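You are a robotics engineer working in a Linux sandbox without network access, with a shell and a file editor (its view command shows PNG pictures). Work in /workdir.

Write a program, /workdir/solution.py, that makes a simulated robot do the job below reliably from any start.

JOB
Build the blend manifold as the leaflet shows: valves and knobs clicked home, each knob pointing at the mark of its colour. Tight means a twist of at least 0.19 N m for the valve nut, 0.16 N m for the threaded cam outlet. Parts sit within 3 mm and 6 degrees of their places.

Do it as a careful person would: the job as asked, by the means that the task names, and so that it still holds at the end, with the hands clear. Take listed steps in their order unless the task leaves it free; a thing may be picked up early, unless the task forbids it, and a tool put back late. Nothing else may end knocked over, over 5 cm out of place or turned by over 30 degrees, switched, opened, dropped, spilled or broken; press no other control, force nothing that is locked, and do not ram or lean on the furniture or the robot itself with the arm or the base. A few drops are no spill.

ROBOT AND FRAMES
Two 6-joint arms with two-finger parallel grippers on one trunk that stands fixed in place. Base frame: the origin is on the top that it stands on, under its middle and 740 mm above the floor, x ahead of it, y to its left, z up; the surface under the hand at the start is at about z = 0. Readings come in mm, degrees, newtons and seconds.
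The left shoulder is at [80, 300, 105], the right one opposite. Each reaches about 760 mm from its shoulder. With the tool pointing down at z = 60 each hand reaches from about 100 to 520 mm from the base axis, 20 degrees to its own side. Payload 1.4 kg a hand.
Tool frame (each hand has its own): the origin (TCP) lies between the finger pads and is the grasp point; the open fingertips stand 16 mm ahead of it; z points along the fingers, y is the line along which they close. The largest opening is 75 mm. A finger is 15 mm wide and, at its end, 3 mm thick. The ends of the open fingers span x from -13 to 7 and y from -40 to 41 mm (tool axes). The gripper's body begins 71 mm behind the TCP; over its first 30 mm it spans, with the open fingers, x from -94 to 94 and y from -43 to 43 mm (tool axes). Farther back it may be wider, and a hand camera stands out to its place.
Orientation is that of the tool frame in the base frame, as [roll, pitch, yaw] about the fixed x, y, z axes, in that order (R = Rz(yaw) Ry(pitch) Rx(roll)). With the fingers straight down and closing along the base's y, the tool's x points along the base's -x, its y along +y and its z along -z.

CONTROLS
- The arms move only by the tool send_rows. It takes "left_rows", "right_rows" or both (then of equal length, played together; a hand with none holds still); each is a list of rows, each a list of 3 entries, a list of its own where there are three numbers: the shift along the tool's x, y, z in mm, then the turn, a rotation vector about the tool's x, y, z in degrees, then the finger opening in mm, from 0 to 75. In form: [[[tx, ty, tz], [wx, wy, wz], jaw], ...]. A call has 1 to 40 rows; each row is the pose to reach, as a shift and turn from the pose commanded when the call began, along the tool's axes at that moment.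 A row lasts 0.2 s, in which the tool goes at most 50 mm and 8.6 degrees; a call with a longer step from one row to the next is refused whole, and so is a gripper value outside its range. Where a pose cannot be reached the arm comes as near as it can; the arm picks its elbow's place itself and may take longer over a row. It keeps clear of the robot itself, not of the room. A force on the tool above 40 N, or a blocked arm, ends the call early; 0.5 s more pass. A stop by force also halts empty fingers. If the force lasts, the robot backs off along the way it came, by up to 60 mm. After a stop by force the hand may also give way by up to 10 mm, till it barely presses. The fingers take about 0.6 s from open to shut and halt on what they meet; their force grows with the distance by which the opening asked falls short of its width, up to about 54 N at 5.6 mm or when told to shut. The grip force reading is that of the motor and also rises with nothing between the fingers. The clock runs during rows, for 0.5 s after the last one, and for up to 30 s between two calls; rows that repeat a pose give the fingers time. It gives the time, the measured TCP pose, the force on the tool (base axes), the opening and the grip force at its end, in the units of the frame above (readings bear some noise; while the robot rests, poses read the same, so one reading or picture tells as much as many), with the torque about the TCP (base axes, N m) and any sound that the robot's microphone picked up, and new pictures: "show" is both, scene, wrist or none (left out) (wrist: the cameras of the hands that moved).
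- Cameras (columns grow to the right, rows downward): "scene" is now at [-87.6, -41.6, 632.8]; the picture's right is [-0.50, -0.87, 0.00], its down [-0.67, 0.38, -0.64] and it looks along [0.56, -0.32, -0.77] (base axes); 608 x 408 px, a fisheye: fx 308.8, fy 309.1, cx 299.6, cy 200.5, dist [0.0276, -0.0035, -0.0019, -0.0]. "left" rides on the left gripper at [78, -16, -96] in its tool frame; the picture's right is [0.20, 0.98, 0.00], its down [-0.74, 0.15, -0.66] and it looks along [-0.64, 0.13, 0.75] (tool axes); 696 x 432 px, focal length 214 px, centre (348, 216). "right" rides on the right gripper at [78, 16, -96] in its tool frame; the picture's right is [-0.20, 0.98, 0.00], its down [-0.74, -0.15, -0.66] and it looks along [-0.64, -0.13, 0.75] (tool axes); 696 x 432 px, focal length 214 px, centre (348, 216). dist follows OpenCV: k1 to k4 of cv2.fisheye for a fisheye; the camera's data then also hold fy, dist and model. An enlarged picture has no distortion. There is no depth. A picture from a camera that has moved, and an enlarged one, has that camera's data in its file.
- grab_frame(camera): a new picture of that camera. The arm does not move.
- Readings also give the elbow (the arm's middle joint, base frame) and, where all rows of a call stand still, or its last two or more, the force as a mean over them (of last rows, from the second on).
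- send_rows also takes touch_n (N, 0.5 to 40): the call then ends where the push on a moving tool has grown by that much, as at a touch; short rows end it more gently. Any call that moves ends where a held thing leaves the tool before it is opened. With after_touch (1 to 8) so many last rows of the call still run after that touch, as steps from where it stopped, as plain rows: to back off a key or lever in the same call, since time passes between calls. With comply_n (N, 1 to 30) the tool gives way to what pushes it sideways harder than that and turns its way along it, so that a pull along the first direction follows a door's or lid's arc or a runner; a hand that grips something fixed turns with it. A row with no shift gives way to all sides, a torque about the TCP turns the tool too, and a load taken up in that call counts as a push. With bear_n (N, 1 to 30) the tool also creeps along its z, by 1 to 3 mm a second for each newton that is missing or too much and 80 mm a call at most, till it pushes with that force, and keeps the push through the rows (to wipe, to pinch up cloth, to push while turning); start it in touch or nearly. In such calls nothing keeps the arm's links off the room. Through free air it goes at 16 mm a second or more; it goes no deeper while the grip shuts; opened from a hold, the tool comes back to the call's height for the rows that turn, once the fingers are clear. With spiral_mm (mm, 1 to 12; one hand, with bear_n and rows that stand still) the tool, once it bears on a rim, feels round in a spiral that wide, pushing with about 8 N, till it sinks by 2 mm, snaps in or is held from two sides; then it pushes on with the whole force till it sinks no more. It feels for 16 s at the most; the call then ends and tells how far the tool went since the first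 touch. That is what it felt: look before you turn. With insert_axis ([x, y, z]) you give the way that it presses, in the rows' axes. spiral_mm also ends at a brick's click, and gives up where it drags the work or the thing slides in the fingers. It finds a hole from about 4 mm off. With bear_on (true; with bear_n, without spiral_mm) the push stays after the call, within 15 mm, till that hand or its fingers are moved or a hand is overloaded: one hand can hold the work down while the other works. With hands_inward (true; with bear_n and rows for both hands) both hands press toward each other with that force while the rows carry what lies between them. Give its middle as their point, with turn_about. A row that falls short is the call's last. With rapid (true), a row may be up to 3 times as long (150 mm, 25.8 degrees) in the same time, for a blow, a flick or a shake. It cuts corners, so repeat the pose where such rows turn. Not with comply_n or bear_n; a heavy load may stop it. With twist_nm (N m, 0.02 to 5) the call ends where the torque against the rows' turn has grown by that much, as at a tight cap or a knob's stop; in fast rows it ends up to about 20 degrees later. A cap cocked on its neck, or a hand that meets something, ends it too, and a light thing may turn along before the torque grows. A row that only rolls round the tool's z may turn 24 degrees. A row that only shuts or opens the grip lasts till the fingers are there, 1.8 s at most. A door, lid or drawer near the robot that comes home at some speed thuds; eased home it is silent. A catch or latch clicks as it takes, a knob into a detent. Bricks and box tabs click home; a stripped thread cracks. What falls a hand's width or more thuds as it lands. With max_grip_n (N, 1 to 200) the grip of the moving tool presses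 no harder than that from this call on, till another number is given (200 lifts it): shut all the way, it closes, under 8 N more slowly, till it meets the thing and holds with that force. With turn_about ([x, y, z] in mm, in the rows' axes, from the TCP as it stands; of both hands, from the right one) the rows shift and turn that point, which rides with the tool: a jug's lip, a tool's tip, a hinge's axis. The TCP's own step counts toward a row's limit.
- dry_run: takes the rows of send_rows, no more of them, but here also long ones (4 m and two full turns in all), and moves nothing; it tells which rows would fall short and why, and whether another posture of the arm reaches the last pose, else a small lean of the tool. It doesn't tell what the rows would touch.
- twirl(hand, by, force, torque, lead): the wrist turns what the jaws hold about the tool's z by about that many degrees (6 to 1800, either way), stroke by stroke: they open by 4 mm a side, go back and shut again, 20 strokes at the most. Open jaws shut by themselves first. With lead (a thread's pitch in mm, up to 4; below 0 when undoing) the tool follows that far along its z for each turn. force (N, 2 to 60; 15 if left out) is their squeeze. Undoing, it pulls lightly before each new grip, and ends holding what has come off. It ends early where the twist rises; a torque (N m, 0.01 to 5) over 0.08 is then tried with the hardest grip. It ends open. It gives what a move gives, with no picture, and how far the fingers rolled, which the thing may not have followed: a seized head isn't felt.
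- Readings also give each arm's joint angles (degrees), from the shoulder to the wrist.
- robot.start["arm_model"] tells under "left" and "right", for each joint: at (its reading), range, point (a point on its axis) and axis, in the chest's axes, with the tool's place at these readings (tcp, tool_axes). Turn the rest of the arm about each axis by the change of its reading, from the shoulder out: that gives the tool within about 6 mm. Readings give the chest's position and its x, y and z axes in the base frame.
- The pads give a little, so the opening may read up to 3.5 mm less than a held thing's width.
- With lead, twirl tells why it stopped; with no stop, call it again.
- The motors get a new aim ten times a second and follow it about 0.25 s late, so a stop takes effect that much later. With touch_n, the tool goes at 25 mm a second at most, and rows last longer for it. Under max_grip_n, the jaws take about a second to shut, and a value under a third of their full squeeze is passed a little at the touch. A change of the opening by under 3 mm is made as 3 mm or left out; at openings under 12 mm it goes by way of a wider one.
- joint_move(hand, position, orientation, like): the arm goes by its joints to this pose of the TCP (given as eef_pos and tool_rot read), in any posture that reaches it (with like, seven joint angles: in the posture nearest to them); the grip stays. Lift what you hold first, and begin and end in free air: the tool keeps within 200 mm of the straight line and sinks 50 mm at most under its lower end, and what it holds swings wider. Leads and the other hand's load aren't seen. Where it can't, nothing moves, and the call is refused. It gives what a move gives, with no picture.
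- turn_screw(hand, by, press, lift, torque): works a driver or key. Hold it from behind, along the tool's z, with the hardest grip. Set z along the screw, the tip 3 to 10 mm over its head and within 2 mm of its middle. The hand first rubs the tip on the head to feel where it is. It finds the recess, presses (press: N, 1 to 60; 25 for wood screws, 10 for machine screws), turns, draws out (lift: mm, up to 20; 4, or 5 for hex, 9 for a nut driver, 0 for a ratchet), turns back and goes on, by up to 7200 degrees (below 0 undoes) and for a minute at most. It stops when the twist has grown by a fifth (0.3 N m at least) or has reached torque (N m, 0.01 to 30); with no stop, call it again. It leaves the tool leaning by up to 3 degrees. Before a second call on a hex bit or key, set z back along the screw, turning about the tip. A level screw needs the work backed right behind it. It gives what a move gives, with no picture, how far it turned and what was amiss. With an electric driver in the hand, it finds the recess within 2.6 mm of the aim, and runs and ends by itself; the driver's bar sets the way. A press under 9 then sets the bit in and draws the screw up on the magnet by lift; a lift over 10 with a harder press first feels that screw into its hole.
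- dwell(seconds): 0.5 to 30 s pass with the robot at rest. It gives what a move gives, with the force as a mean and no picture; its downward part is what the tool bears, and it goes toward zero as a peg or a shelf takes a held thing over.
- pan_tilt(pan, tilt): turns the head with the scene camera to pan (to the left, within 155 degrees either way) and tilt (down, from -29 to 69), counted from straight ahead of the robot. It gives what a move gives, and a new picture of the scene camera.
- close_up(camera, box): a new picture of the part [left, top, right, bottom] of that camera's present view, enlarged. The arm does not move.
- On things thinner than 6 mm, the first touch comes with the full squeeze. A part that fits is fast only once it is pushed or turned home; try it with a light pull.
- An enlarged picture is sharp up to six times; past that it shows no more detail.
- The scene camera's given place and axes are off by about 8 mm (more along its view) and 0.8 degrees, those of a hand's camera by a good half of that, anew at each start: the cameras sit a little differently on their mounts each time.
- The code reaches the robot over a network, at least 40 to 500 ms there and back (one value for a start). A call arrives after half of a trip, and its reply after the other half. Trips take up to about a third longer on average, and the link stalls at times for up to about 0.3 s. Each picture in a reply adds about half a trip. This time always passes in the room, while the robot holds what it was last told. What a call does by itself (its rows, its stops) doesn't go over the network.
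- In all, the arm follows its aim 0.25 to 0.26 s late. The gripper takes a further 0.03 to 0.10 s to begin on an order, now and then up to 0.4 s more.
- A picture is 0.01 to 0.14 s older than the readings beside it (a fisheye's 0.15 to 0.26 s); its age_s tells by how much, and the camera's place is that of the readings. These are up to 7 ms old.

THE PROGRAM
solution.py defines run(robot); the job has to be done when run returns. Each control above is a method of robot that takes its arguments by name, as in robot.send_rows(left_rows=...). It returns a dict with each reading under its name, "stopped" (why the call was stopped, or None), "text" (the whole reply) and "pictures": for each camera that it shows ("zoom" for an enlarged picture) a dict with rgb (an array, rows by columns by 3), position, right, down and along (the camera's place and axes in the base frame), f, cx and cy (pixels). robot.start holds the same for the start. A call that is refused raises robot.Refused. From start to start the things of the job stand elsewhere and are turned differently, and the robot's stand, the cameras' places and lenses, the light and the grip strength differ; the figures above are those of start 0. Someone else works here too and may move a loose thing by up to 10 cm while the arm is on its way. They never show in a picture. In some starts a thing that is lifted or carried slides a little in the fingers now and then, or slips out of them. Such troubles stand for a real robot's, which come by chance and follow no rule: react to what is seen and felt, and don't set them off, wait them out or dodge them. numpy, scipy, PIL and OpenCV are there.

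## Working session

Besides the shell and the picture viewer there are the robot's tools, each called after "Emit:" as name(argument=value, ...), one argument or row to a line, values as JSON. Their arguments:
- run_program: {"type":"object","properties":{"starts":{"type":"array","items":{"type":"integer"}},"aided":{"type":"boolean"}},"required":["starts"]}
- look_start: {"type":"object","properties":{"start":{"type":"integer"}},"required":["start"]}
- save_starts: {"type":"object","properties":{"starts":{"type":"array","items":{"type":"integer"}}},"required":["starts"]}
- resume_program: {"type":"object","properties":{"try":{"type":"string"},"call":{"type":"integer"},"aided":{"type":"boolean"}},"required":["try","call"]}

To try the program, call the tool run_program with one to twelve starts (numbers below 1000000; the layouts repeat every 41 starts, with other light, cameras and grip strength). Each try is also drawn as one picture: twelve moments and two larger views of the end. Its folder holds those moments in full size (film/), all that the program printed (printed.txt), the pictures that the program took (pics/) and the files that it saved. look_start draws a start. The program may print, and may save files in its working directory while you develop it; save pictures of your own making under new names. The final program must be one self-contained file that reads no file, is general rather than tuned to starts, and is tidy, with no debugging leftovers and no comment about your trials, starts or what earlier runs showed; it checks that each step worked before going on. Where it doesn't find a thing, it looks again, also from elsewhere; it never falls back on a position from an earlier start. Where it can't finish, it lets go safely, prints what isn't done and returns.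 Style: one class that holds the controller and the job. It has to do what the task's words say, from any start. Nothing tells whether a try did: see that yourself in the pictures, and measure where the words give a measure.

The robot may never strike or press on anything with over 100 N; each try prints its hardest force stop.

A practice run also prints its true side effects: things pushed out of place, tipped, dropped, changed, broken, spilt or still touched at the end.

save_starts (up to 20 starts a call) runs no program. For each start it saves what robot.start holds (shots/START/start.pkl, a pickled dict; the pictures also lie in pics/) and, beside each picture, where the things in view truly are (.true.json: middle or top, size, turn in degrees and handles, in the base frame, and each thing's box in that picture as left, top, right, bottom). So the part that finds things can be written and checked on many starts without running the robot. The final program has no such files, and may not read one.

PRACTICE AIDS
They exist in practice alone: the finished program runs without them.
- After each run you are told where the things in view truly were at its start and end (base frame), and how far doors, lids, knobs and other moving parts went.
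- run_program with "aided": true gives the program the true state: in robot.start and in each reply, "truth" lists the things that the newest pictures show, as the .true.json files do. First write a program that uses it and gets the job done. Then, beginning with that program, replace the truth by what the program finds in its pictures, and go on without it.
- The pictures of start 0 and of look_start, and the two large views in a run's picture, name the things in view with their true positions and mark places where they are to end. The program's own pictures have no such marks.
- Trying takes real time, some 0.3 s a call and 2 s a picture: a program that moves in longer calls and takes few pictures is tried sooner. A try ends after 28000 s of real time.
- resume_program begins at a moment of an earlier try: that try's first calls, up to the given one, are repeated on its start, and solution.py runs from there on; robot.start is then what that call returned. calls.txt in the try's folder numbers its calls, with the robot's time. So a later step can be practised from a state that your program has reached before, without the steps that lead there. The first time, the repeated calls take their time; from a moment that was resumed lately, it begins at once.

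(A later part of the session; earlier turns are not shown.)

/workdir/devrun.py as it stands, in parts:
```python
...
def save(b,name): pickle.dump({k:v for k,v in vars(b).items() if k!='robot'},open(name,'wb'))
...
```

Emit:
run_program(
  starts=[311,312,313,314,315,316,317,321,323,328,335,342],
)

```text
start 311: the program ran to its end; ended at 1914 s after 982 calls; force stops 0; side effects: none; picture: runs/083_start311/film.png
truly, at the start (base frame, mm): check ball middle [356.0, 127.0, 8.0], turned -66.0 degrees; metering valve middle [238.0, 192.0, 14.0], turned 47.0 degrees; valve nut middle [437.0, -311.0, 9.0], turned 40.0 degrees; blue knob middle [719.0, -342.0, 10.0], turned -19.0 degrees; metering valve middle [306.0, 159.0, 14.0], turned 78.0 degrees; valve nut middle [609.0, -535.0, 9.0], turned 9.0 degrees; yellow knob middle [589.0, -144.0, 10.0], turned -169.0 degrees; metering valve middle [311.0, 34.0, 12.0], turned 108.0 degrees; valve nut middle [380.0, -355.0, 9.0], turned -84.0 degrees; green knob middle [631.0, -332.0, 10.0], turned 168.0 degrees; threaded cam outlet middle [370.0, 49.0, 14.0], turned 36.0 degrees; manifold parts board middle [189.0, 69.0, 9.0], turned -46.0 degrees; leaflet middle [666.0, -5.0, 133.0], turned -43.0 degrees
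truly, at the end (base frame, mm): metering valve middle [454.0, -171.0, 70.0], turned 56.0 degrees; valve nut middle [348.0, -65.0, 60.0], turned -159.0 degrees; blue knob middle [345.0, -68.0, 90.0], turned -46.0 degrees; valve nut middle [454.0, -171.0, 60.0], turned 44.0 degrees; yellow knob middle [398.0, -121.0, 90.0], turned -45.0 degrees; valve nut middle [401.0, -118.0, 60.0], turned 71.0 degrees; green knob middle [451.0, -174.0, 90.0], turned -45.0 degrees; threaded cam outlet middle [506.0, -223.0, 59.0], turned 174.0 degrees
Setback: the valve slipped in the fingers.
Setback: the yellow slipped in the fingers.
The manifold is built.

start 312: the program ran to its end; ended at 1507 s after 837 calls; force stops 0; side effects: none; picture: runs/083_start312/film.png
truly, at the start (base frame, mm): check ball middle [387.0, 198.0, 8.0], turned -129.0 degrees; metering valve middle [329.0, 172.0, 12.0], turned 160.0 degrees; valve nut middle [121.0, -104.0, 9.0], turned 155.0 degrees; blue knob middle [392.0, -621.0, 10.0], turned 31.0 degrees; metering valve middle [363.0, 103.0, 20.0], turned -6.0 degrees; valve nut middle [437.0, -318.0, 9.0], turned 124.0 degrees; yellow knob middle [430.0, -439.0, 10.0], turned 29.0 degrees; metering valve middle [407.0, 45.0, 23.0], turned -12.0 degrees; green knob middle [180.0, -547.0, 10.0], turned 111.0 degrees; threaded cam outlet middle [212.0, 191.0, 14.0], turned 24.0 degrees; manifold parts board middle [390.0, 83.0, 9.0], turned -80.0 degrees; leaflet middle [611.0, -173.0, 133.0], turned -89.0 degrees
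truly, at the end (base frame, mm): metering valve middle [300.0, -92.0, 70.0], turned 103.0 degrees; valve nut middle [300.0, -92.0, 60.0], turned -20.0 degrees; blue knob middle [295.0, -92.0, 90.0], turned -90.0 degrees; metering valve middle [300.0, -242.0, 70.0], turned 168.0 degrees; valve nut middle [300.0, -167.0, 60.0], turned -113.0 degrees; yellow knob middle [296.0, -167.0, 90.0], turned -91.0 degrees; metering valve middle [300.0, -167.0, 70.0], turned 138.0 degrees; valve nut middle [300.0, -242.0, 60.0], turned -119.0 degrees; green knob middle [296.0, -242.0, 90.0], turned -91.0 degrees; threaded cam outlet middle [300.0, -315.0, 59.0], turned 139.0 degrees
Setback: the nut is no longer where it was.
The manifold is built.

start 313: the program ran to its end; ended at 1528 s after 845 calls; force stops 0; side effects: none; picture: runs/083_start313/film.png
truly, at the start (base frame, mm): check ball middle [463.0, 83.0, 8.0], turned -106.0 degrees; check ball middle [514.0, -260.0, 8.0], turned -5.0 degrees; metering valve middle [408.0, 163.0, 14.0], turned -8.0 degrees; valve nut middle [156.0, -551.0, 9.0], turned -113.0 degrees; blue knob middle [294.0, -577.0, 10.0], turned -64.0 degrees; metering valve middle [105.0, -40.0, 12.0], turned 52.0 degrees; valve nut middle [229.0, -316.0, 9.0], turned 47.0 degrees; yellow knob middle [454.0, -471.0, 10.0], turned -132.0 degrees; metering valve middle [186.0, -115.0, 23.0], turned -106.0 degrees; valve nut middle [387.0, -712.0, 9.0], turned -29.0 degrees; green knob middle [340.0, -477.0, 10.0], turned -168.0 degrees; threaded cam outlet middle [450.0, 15.0, 14.0], turned 116.0 degrees; leaflet middle [656.0, -250.0, 133.0], turned -91.0 degrees; manifold parts board middle [208.0, -53.0, 9.0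], turned -103.0 degrees
truly, at the end (base frame, mm): valve nut middle [350.0, -142.0, 60.0], turned 105.0 degrees; blue knob middle [345.0, -142.0, 90.0], turned -90.0 degrees; valve nut middle [350.0, -217.0, 60.0], turned 83.0 degrees; yellow knob middle [345.0, -217.0, 90.0], turned -90.0 degrees; metering valve middle [350.0, -292.0, 70.0], turned 168.0 degrees; valve nut middle [350.0, -292.0, 60.0], turned 17.0 degrees; green knob middle [346.0, -292.0, 90.0], turned -91.0 degrees; threaded cam outlet middle [350.0, -365.0, 59.0], turned 137.0 degrees
Setback: the valve is no longer where it was.
The manifold is built.

start 314: the program ran to its end; ended at 1783 s after 915 calls; force stops 0; side effects: none; picture: runs/083_start314/film.png
truly, at the start (base frame, mm): check ball middle [430.0, 66.0, 8.0], turned -82.0 degrees; check ball middle [488.0, 0.0, 8.0], turned 19.0 degrees; check ball middle [480.0, 88.0, 8.0], turned -68.0 degrees; metering valve middle [278.0, 177.0, 14.0], turned 23.0 degrees; valve nut middle [210.0, -216.0, 9.0], turned 115.0 degrees; blue knob middle [463.0, -585.0, 10.0], turned 84.0 degrees; metering valve middle [417.0, 115.0, 14.0], turned -115.0 degrees; valve nut middle [309.0, -595.0, 9.0], turned 55.0 degrees; yellow knob middle [491.0, -442.0, 10.0], turned 80.0 degrees; metering valve middle [314.0, -37.0, 12.0], turned -46.0 degrees; valve nut middle [165.0, -326.0, 9.0], turned 48.0 degrees; green knob middle [418.0, -494.0, 10.0], turned -177.0 degrees; threaded cam outlet middle [422.0, -83.0, 14.0], turned 10.0 degrees; leaflet middle [654.0, -297.0, 133.0], turned -93.0 degrees; manifold parts board middle [250.0, 53.0, 9.0], turned -87.0 degrees
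truly, at the end (base frame, mm): valve nut middle [350.0, -217.0, 60.0], turned -164.0 degrees; blue knob middle [345.0, -142.0, 90.0], turned -90.0 degrees; metering valve middle [350.0, -142.0, 70.0], turned 156.0 degrees; valve nut middle [350.0, -142.0, 60.0], turned -121.0 degrees; yellow knob middle [345.0, -217.0, 90.0], turned -90.0 degrees; metering valve middle [350.0, -292.0, 70.0], turned 94.0 degrees; valve nut middle [350.0, -292.0, 60.0], turned -8.0 degrees; green knob middle [346.0, -292.0, 90.0], turned -90.0 degrees; threaded cam outlet middle [350.0, -365.0, 59.0], turned 168.0 degrees
Setback: the fingers did not shut on the outlet.
The manifold is built.

start 315: the program ran to its end; ended at 1545 s after 797 calls; force stops 0; side effects: none; picture: runs/083_start315/film.png
truly, at the start (base frame, mm): check ball middle [436.0, 13.0, 8.0], turned -106.0 degrees; metering valve middle [363.0, 161.0, 14.0], turned -124.0 degrees; valve nut middle [173.0, -188.0, 9.0], turned 22.0 degrees; blue knob middle [342.0, -683.0, 10.0], turned -77.0 degrees; metering valve middle [263.0, 131.0, 32.0], turned 98.0 degrees; yellow knob middle [459.0, -430.0, 10.0], turned -86.0 degrees; metering valve middle [469.0, 74.0, 14.0], turned -91.0 degrees; valve nut middle [210.0, -632.0, 9.0], turned 130.0 degrees; green knob middle [384.0, -471.0, 10.0], turned -166.0 degrees; threaded cam outlet middle [454.0, -34.0, 14.0], turned 87.0 degrees; leaflet middle [604.0, -248.0, 133.0], turned -88.0 degrees; manifold parts board middle [235.0, 127.0, 9.0], turned -82.0 degrees
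truly, at the end (base frame, mm): metering valve middle [300.0, -167.0, 70.0], turned 173.0 degrees; valve nut middle [300.0, -242.0, 60.0], turned 71.0 degrees; blue knob middle [295.0, -92.0, 90.0], turned -90.0 degrees; metering valve middle [300.0, -92.0, 70.0], turned 70.0 degrees; valve nut middle [300.0, -167.0, 60.0], turned 159.0 degrees; yellow knob middle [295.0, -167.0, 90.0], turned -90.0 degrees; metering valve middle [300.0, -242.0, 70.0], turned -1.0 degrees; valve nut middle [300.0, -92.0, 60.0], turned -61.0 degrees; green knob middle [295.0, -242.0, 90.0], turned -90.0 degrees; threaded cam outlet middle [300.0, -315.0, 59.0], turned 135.0 degrees
The manifold is built.

start 316: the program ran to its end; ended at 1700 s after 928 calls; force stops 0; side effects: none; picture: runs/083_start316/film.png
truly, at the start (base frame, mm): check ball middle [310.0, 222.0, 8.0], turned 43.0 degrees; metering valve middle [351.0, 102.0, 11.0], turned 120.0 degrees; valve nut middle [444.0, -325.0, 9.0], turned 71.0 degrees; blue knob middle [327.0, -552.0, 10.0], turned -67.0 degrees; metering valve middle [387.0, 122.0, 14.0], turned 61.0 degrees; valve nut middle [184.0, -313.0, 9.0], turned -94.0 degrees; yellow knob middle [255.0, -437.0, 10.0], turned 180.0 degrees; metering valve middle [411.0, -25.0, 12.0], turned -105.0 degrees; valve nut middle [112.0, -506.0, 9.0], turned 37.0 degrees; green knob middle [442.0, -568.0, 10.0], turned -94.0 degrees; threaded cam outlet middle [425.0, 169.0, 14.0], turned 101.0 degrees; leaflet middle [606.0, -143.0, 133.0], turned -88.0 degrees; manifold parts board middle [234.0, 87.0, 9.0], turned -104.0 degrees
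truly, at the end (base frame, mm): valve nut middle [300.0, -92.0, 60.0], turned -145.0 degrees; blue knob middle [295.0, -92.0, 90.0], turned -90.0 degrees; valve nut middle [300.0, -242.0, 60.0], turned -114.0 degrees; yellow knob middle [296.0, -167.0, 90.0], turned -91.0 degrees; metering valve middle [300.0, -242.0, 70.0], turned 121.0 degrees; valve nut middle [300.0, -167.0, 60.0], turned -130.0 degrees; green knob middle [295.0, -242.0, 90.0], turned -90.0 degrees; threaded cam outlet middle [300.0, -315.0, 59.0], turned 155.0 degrees
Setback: there is no clear way.
The manifold is built.

start 317: the program ran to its end; ended at 1606 s after 859 calls; force stops 0; side effects: none; picture: runs/083_start317/film.png
truly, at the start (base frame, mm): check ball middle [386.0, 53.0, 17.0], turned -147.0 degrees; check ball middle [500.0, -116.0, 8.0], turned 115.0 degrees; metering valve middle [296.0, 112.0, 16.0], turned 131.0 degrees; valve nut middle [468.0, -281.0, 9.0], turned -90.0 degrees; blue knob middle [291.0, -650.0, 10.0], turned -167.0 degrees; metering valve middle [243.0, 45.0, 12.0], turned -135.0 degrees; valve nut middle [436.0, -711.0, 9.0], turned 125.0 degrees; metering valve middle [248.0, -60.0, 12.0], turned 117.0 degrees; valve nut middle [466.0, -364.0, 9.0], turned -88.0 degrees; green knob middle [246.0, -468.0, 10.0], turned -172.0 degrees; threaded cam outlet middle [407.0, 199.0, 14.0], turned 146.0 degrees; leaflet middle [608.0, -312.0, 133.0], turned -89.0 degrees; manifold parts board middle [353.0, 30.0, 9.0], turned -86.0 degrees
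truly, at the end (base frame, mm): metering valve middle [350.0, -292.0, 70.0], turned -110.0 degrees; valve nut middle [350.0, -217.0, 60.0], turned 174.0 degrees; blue knob middle [346.0, -142.0, 90.0], turned -91.0 degrees; valve nut middle [350.0, -292.0, 60.0], turned -169.0 degrees; yellow knob middle [345.0, -217.0, 90.0], turned -90.0 degrees; valve nut middle [350.0, -142.0, 60.0], turned 39.0 degrees; green knob middle [346.0, -292.0, 90.0], turned -91.0 degrees; threaded cam outlet middle [350.0, -365.0, 59.0], turned 137.0 degrees
The manifold is built.

start 321: the program ran to its end; ended at 1793 s after 859 calls; force stops 0; side effects: none; picture: runs/083_start321/film.png
truly, at the start (base frame, mm): check ball middle [212.0, 98.0, 8.0], turned 168.0 degrees; check ball middle [372.0, -50.0, 8.0], turned 144.0 degrees; metering valve middle [295.0, 206.0, 14.0], turned 134.0 degrees; blue knob middle [303.0, -681.0, 10.0], turned -32.0 degrees; metering valve middle [383.0, 134.0, 14.0], turned -39.0 degrees; valve nut middle [425.0, -215.0, 9.0], turned 73.0 degrees; yellow knob middle [272.0, -426.0, 10.0], turned 148.0 degrees; metering valve middle [276.0, 39.0, 23.0], turned -138.0 degrees; valve nut middle [80.0, -562.0, 9.0], turned 132.0 degrees; green knob middle [242.0, -544.0, 10.0], turned 155.0 degrees; threaded cam outlet middle [389.0, 34.0, 14.0], turned 59.0 degrees; leaflet middle [584.0, -129.0, 133.0], turned -91.0 degrees; manifold parts board middle [280.0, 95.0, 9.0], turned -90.0 degrees
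truly, at the end (base frame, mm): metering valve middle [300.0, -242.0, 70.0], turned 177.0 degrees; valve nut middle [300.0, -92.0, 60.0], turned 9.0 degrees; blue knob middle [296.0, -92.0, 90.0], turned -91.0 degrees; valve nut middle [300.0, -167.0, 60.0], turned 171.0 degrees; yellow knob middle [296.0, -167.0, 90.0], turned -91.0 degrees; valve nut middle [300.0, -242.0, 60.0], turned -59.0 degrees; green knob middle [296.0, -242.0, 90.0], turned -90.0 degrees; threaded cam outlet middle [300.0, -315.0, 59.0], turned 137.0 degrees
The manifold is built.

start 323: the program ran to its end; ended at 1711 s after 969 calls; force stops 0; side effects: none; picture: runs/083_start323/film.png
truly, at the start (base frame, mm): check ball middle [247.0, 213.0, 8.0], turned -135.0 degrees; metering valve middle [137.0, 236.0, 14.0], turned -30.0 degrees; valve nut middle [344.0, -199.0, 9.0], turned -122.0 degrees; blue knob middle [131.0, -538.0, 10.0], turned -72.0 degrees; metering valve middle [92.0, 143.0, 12.0], turned 47.0 degrees; valve nut middle [327.0, -367.0, 9.0], turned 1.0 degrees; metering valve middle [211.0, 25.0, 24.0], turned 115.0 degrees; valve nut middle [27.0, -601.0, 9.0], turned 99.0 degrees; green knob middle [224.0, -485.0, 10.0], turned -12.0 degrees; threaded cam outlet middle [433.0, 137.0, 14.0], turned -32.0 degrees; leaflet middle [491.0, -151.0, 133.0], turned -90.0 degrees; manifold parts board middle [180.0, 145.0, 9.0], turned -90.0 degrees
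truly, at the end (base frame, mm): metering valve middle [200.0, -192.0, 70.0], turned 162.0 degrees; valve nut middle [200.0, -117.0, 60.0], turned 48.0 degrees; blue knob middle [195.0, -42.0, 90.0], turned -90.0 degrees; valve nut middle [200.0, -42.0, 60.0], turned -143.0 degrees; yellow knob middle [195.0, -117.0, 90.0], turned -90.0 degrees; valve nut middle [200.0, -192.0, 60.0], turned -79.0 degrees; green knob middle [195.0, -192.0, 90.0], turned -90.0 degrees; threaded cam outlet middle [200.0, -265.0, 59.0], turned 0.0 degrees
The manifold is built.

start 328: the program ran to its end; ended at 1651 s after 887 calls; force stops 0; side effects: none; picture: runs/083_start328/film.png
truly, at the start (base frame, mm): check ball middle [388.0, -2.0, 8.0], turned 64.0 degrees; check ball middle [476.0, 63.0, 8.0], turned -139.0 degrees; metering valve middle [304.0, 201.0, 14.0], turned 130.0 degrees; valve nut middle [337.0, -437.0, 9.0], turned 37.0 degrees; blue knob middle [281.0, -708.0, 10.0], turned 76.0 degrees; metering valve middle [411.0, 132.0, 14.0], turned -174.0 degrees; valve nut middle [423.0, -329.0, 9.0], turned 15.0 degrees; yellow knob middle [194.0, -427.0, 10.0], turned 56.0 degrees; metering valve middle [301.0, 74.0, 23.0], turned -61.0 degrees; valve nut middle [242.0, -505.0, 9.0], turned -99.0 degrees; green knob middle [340.0, -527.0, 10.0], turned 165.0 degrees; threaded cam outlet middle [391.0, 203.0, 14.0], turned 97.0 degrees; manifold parts board middle [253.0, 111.0, 9.0], turned -95.0 degrees; leaflet middle [581.0, -203.0, 133.0], turned -90.0 degrees
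truly, at the end (base frame, mm): metering valve middle [300.0, -242.0, 70.0], turned -172.0 degrees; valve nut middle [300.0, -167.0, 60.0], turned 162.0 degrees; blue knob middle [295.0, -92.0, 90.0], turned -90.0 degrees; valve nut middle [300.0, -242.0, 60.0], turned 157.0 degrees; yellow knob middle [295.0, -167.0, 90.0], turned -90.0 degrees; valve nut middle [300.0, -92.0, 60.0], turned 99.0 degrees; green knob middle [296.0, -242.0, 90.0], turned -91.0 degrees; threaded cam outlet middle [300.0, -315.0, 59.0], turned 137.0 degrees
Setback: the valve is no longer where it was.
The manifold is built.

start 335: the program ran to its end; ended at 1521 s after 809 calls; force stops 0; side effects: none; picture: runs/083_start335/film.png
truly, at the start (base frame, mm): check ball middle [403.0, 162.0, 8.0], turned -73.0 degrees; check ball middle [466.0, -106.0, 8.0], turned -56.0 degrees; metering valve middle [141.0, 192.0, 14.0], turned 13.0 degrees; valve nut middle [329.0, -581.0, 9.0], turned -74.0 degrees; blue knob middle [314.0, -666.0, 10.0], turned -123.0 degrees; metering valve middle [272.0, 113.0, 14.0], turned -173.0 degrees; valve nut middle [214.0, -605.0, 9.0], turned 63.0 degrees; yellow knob middle [419.0, -484.0, 10.0], turned -125.0 degrees; metering valve middle [291.0, 7.0, 11.0], turned 104.0 degrees; green knob middle [370.0, -414.0, 10.0], turned -108.0 degrees; threaded cam outlet middle [406.0, -90.0, 14.0], turned -130.0 degrees; leaflet middle [602.0, -236.0, 133.0], turned -90.0 degrees; manifold parts board middle [189.0, 110.0, 9.0], turned -105.0 degrees
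truly, at the end (base frame, mm): metering valve middle [300.0, -242.0, 70.0], turned 165.0 degrees; valve nut middle [300.0, -92.0, 60.0], turned 127.0 degrees; blue knob middle [296.0, -92.0, 90.0], turned -91.0 degrees; valve nut middle [300.0, -167.0, 60.0], turned -127.0 degrees; yellow knob middle [295.0, -167.0, 90.0], turned -90.0 degrees; valve nut middle [300.0, -242.0, 60.0], turned -114.0 degrees; green knob middle [295.0, -242.0, 90.0], turned -90.0 degrees; threaded cam outlet middle [300.0, -315.0, 59.0], turned 139.0 degrees
The manifold is built.

start 342: the program ran to its end; ended at 1988 s after 885 calls; force stops 0; side effects: none; picture: runs/083_start342/film.png
truly, at the start (base frame, mm): check ball middle [452.0, -99.0, 8.0], turned -172.0 degrees; check ball middle [336.0, 217.0, 8.0], turned 74.0 degrees; check ball middle [424.0, -57.0, 8.0], turned -62.0 degrees; metering valve middle [234.0, 250.0, 12.0], turned -81.0 degrees; valve nut middle [170.0, -241.0, 9.0], turned -150.0 degrees; blue knob middle [428.0, -567.0, 10.0], turned -42.0 degrees; metering valve middle [364.0, 149.0, 11.0], turned 88.0 degrees; valve nut middle [251.0, -468.0, 9.0], turned 17.0 degrees; yellow knob middle [411.0, -332.0, 10.0], turned -112.0 degrees; metering valve middle [450.0, 83.0, 12.0], turned -94.0 degrees; valve nut middle [212.0, -364.0, 9.0], turned 56.0 degrees; green knob middle [410.0, -464.0, 10.0], turned -37.0 degrees; threaded cam outlet middle [373.0, -56.0, 14.0], turned -4.0 degrees; leaflet middle [607.0, -278.0, 133.0], turned -92.0 degrees; manifold parts board middle [238.0, 86.0, 9.0], turned -93.0 degrees
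truly, at the end (base frame, mm): metering valve middle [300.0, -242.0, 70.0], turned 79.0 degrees; valve nut middle [300.0, -242.0, 60.0], turned 38.0 degrees; blue knob middle [296.0, -92.0, 90.0], turned -91.0 degrees; valve nut middle [300.0, -92.0, 60.0], turned -144.0 degrees; yellow knob middle [295.0, -167.0, 90.0], turned -90.0 degrees; valve nut middle [300.0, -167.0, 60.0], turned 108.0 degrees; green knob middle [296.0, -242.0, 90.0], turned -91.0 degrees; threaded cam outlet middle [300.0, -315.0, 59.0], turned 139.0 degrees
Setback: the valve slipped in the fingers.
The manifold is built.
```

```bash
cd /workdir; ls runs/083_start311; ls runs/083_start311/film | head -20; grep -i "twist_nm" runs/083_start311/calls.txt | tail -3 | cut -c1-400; for s in 311 312 313 314 315 316 317 321 323 328 335 342; do echo $s thud $(grep -ci thud runs/083_start$s/calls.txt) crack $(grep -ci crack runs/083_start$s/calls.txt); done; python - <<'E'
from PIL import Image
im=Image.open('runs/083_start311/film.png'); print(im.size)
E
```

```text
calls.txt
film
film.png
pics
printed.txt
solution.py
00_0s.png
01_85s.png
02_165s.png
03_344s.png
04_595s.png
05_689s.png
06_900s.png
07_1240s.png
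08_1518s.png
09_1526s.png
10_1612s.png
11_1914s.png
311 thud 0 crack 0
312 thud 0 crack 0
313 thud 0 crack 0
314 thud 0 crack 0
315 thud 0 crack 0
316 thud 0 crack 0
317 thud 0 crack 0
321 thud 0 crack 0
323 thud 0 crack 0
328 thud 0 crack 0
335 thud 0 crack 0
342 thud 0 crack 0
(1280, 1000)
```

View /workdir/runs/083_start311/film.png

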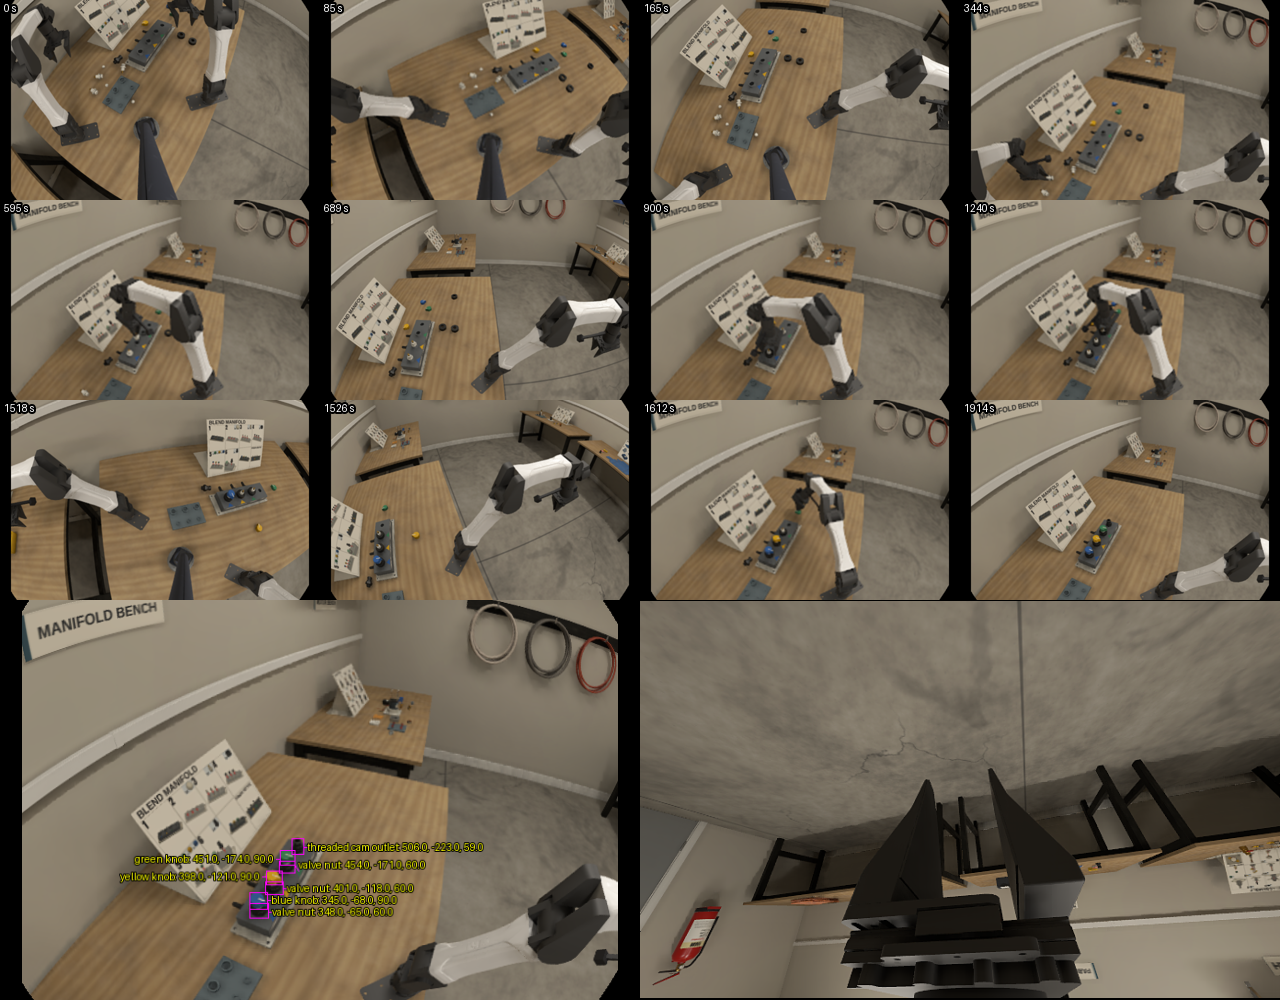

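```bash
cd /workdir; tail -3 runs/083_start311/calls.txt | cut -c1-200; python - <<'E'
from PIL import Image, ImageDraw
import glob
S=[311,312,313,314,315,316,317,321,323,328,335,342]
W,H=456,306
m=Image.new('RGB',(W*4,H*3))
for i,s in enumerate(S):
    f=sorted(glob.glob(f'runs/083_start{s}/film/*.png'))[-1]
    im=Image.open(f).convert('RGB').resize((W,H),Image.LANCZOS); ImageDraw.Draw(im).text((6,4),str(s),fill=(255,255,0))
    m.paste(im,(i%4*W,i//4*H))
m.save('m1.png')
E
for s in 311 312 313 314 315 316 317 321 323 328 335 342; do cmp -s solution.py runs/083_start$s/solution.py || echo differs $s; done
```

```text
980 1905.7 s close_up
981 1908.0 s send_rows
982 1914.0 s send_rows
```

View /workdir/m1.png

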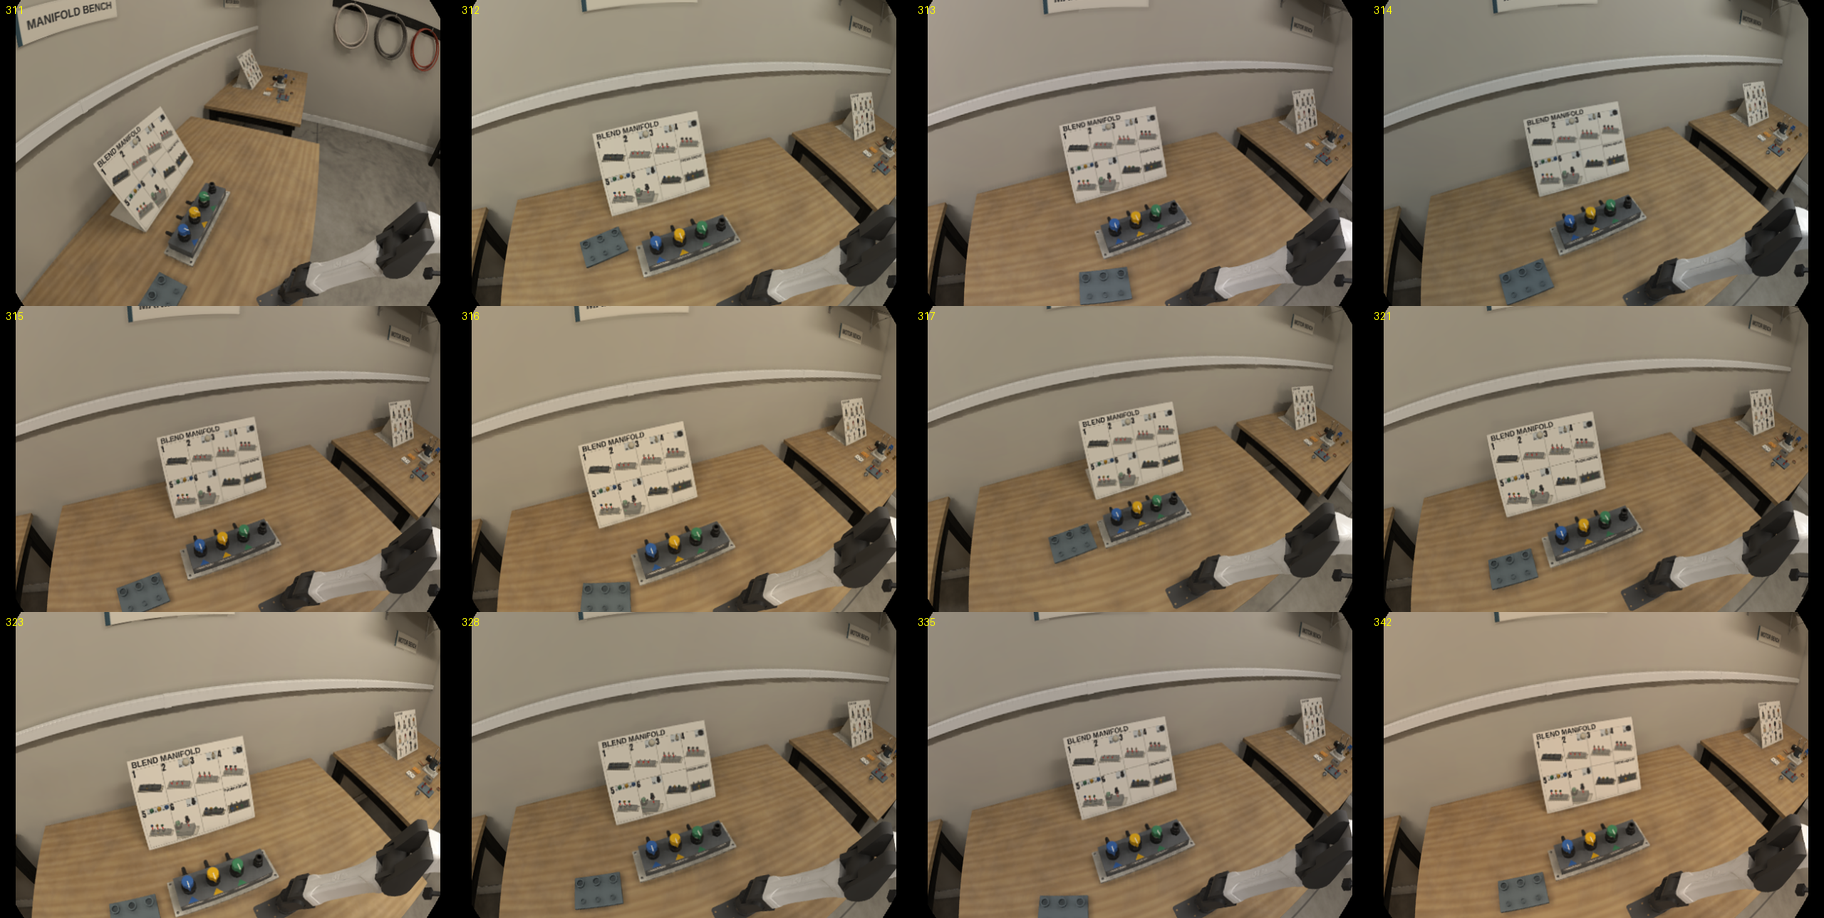

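```bash
cd /workdir; cmp solution.py blend.py && echo same; wc -l solution.py; grep -n "^class \|^def run\|print(" solution.py; grep -n "#" solution.py | grep -v -- "-----" | cut -c1-150; grep -niE "\btrial|\bstart [0-9]|earlier run|debug|todo|imwrite|\.save\(" solution.py
```

```text
same
1959 solution.py
920:class Setback(Exception):
927:class ManifoldBuilder:
1940:                print(f"Setback: {setback}.")
1951:            print("The manifold is built.")
1953:            print(f"Stopped, as {setback}. Not fitted:", ", ".join(kind for kind, _ in STEPS[done:]))
1958:def run(robot):
159:# How a part rests on a level top (the tilt of its axis, the height of its middle, and perhaps a spin about its axis):
160:# as found, as set down, after a fall, and as let go so that it topples back toward upright.
171:# The manifold's frame lies on the table; x points away from the marks, y toward the blue bore.
185:# Where each part goes, in the leaflet's order: its kind and its place along the manifold.
188:# Heights of a part's middle on the manifold: clear of all, just over the rim, set on its seat, and home.
207:# The leaflet's frame lies under the middle of its front edge; x points to its back.
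221:# Degrees by which each joint sags unread for a N m, its play, and degrees by which its motor yields to a N m.
227:INMOST_SWING = 45  # any farther in, a tucked hand comes near the mast
230:# A finger's sections in the tool frame: z, the x of its slanted side, and its thickness.
342:TOE = 10  # with this added to a pixel's values, a colour cast is a plain factor on each of them
343:PLAIN_MIX = np.float32([1, -1.64, 0.64])  # this mix of their logs is the same for wood and for every grey
705:            # Nuts and knobs have the same outline either way round; only their prints tell which it is.
801:# How far down a part's axis the fingertips may reach, and the corners (x, z) of their pads in the tool frame.
806:# The wrist gives way under a push and cocks the part, the more so the more the hand leans.
913:# Doubt about each camera's errors: its mount and its base (shift, turn), then its arm's joint offsets and sag.
924:MENDABLE = (Setback, ValueError, IndexError, QhullError, cv2.error)  # the last four come from degenerate fits
1612:            view.maps["white"] = np.maximum(view.maps["white"], view.maps["black"])  # the hand casts a shadow
```

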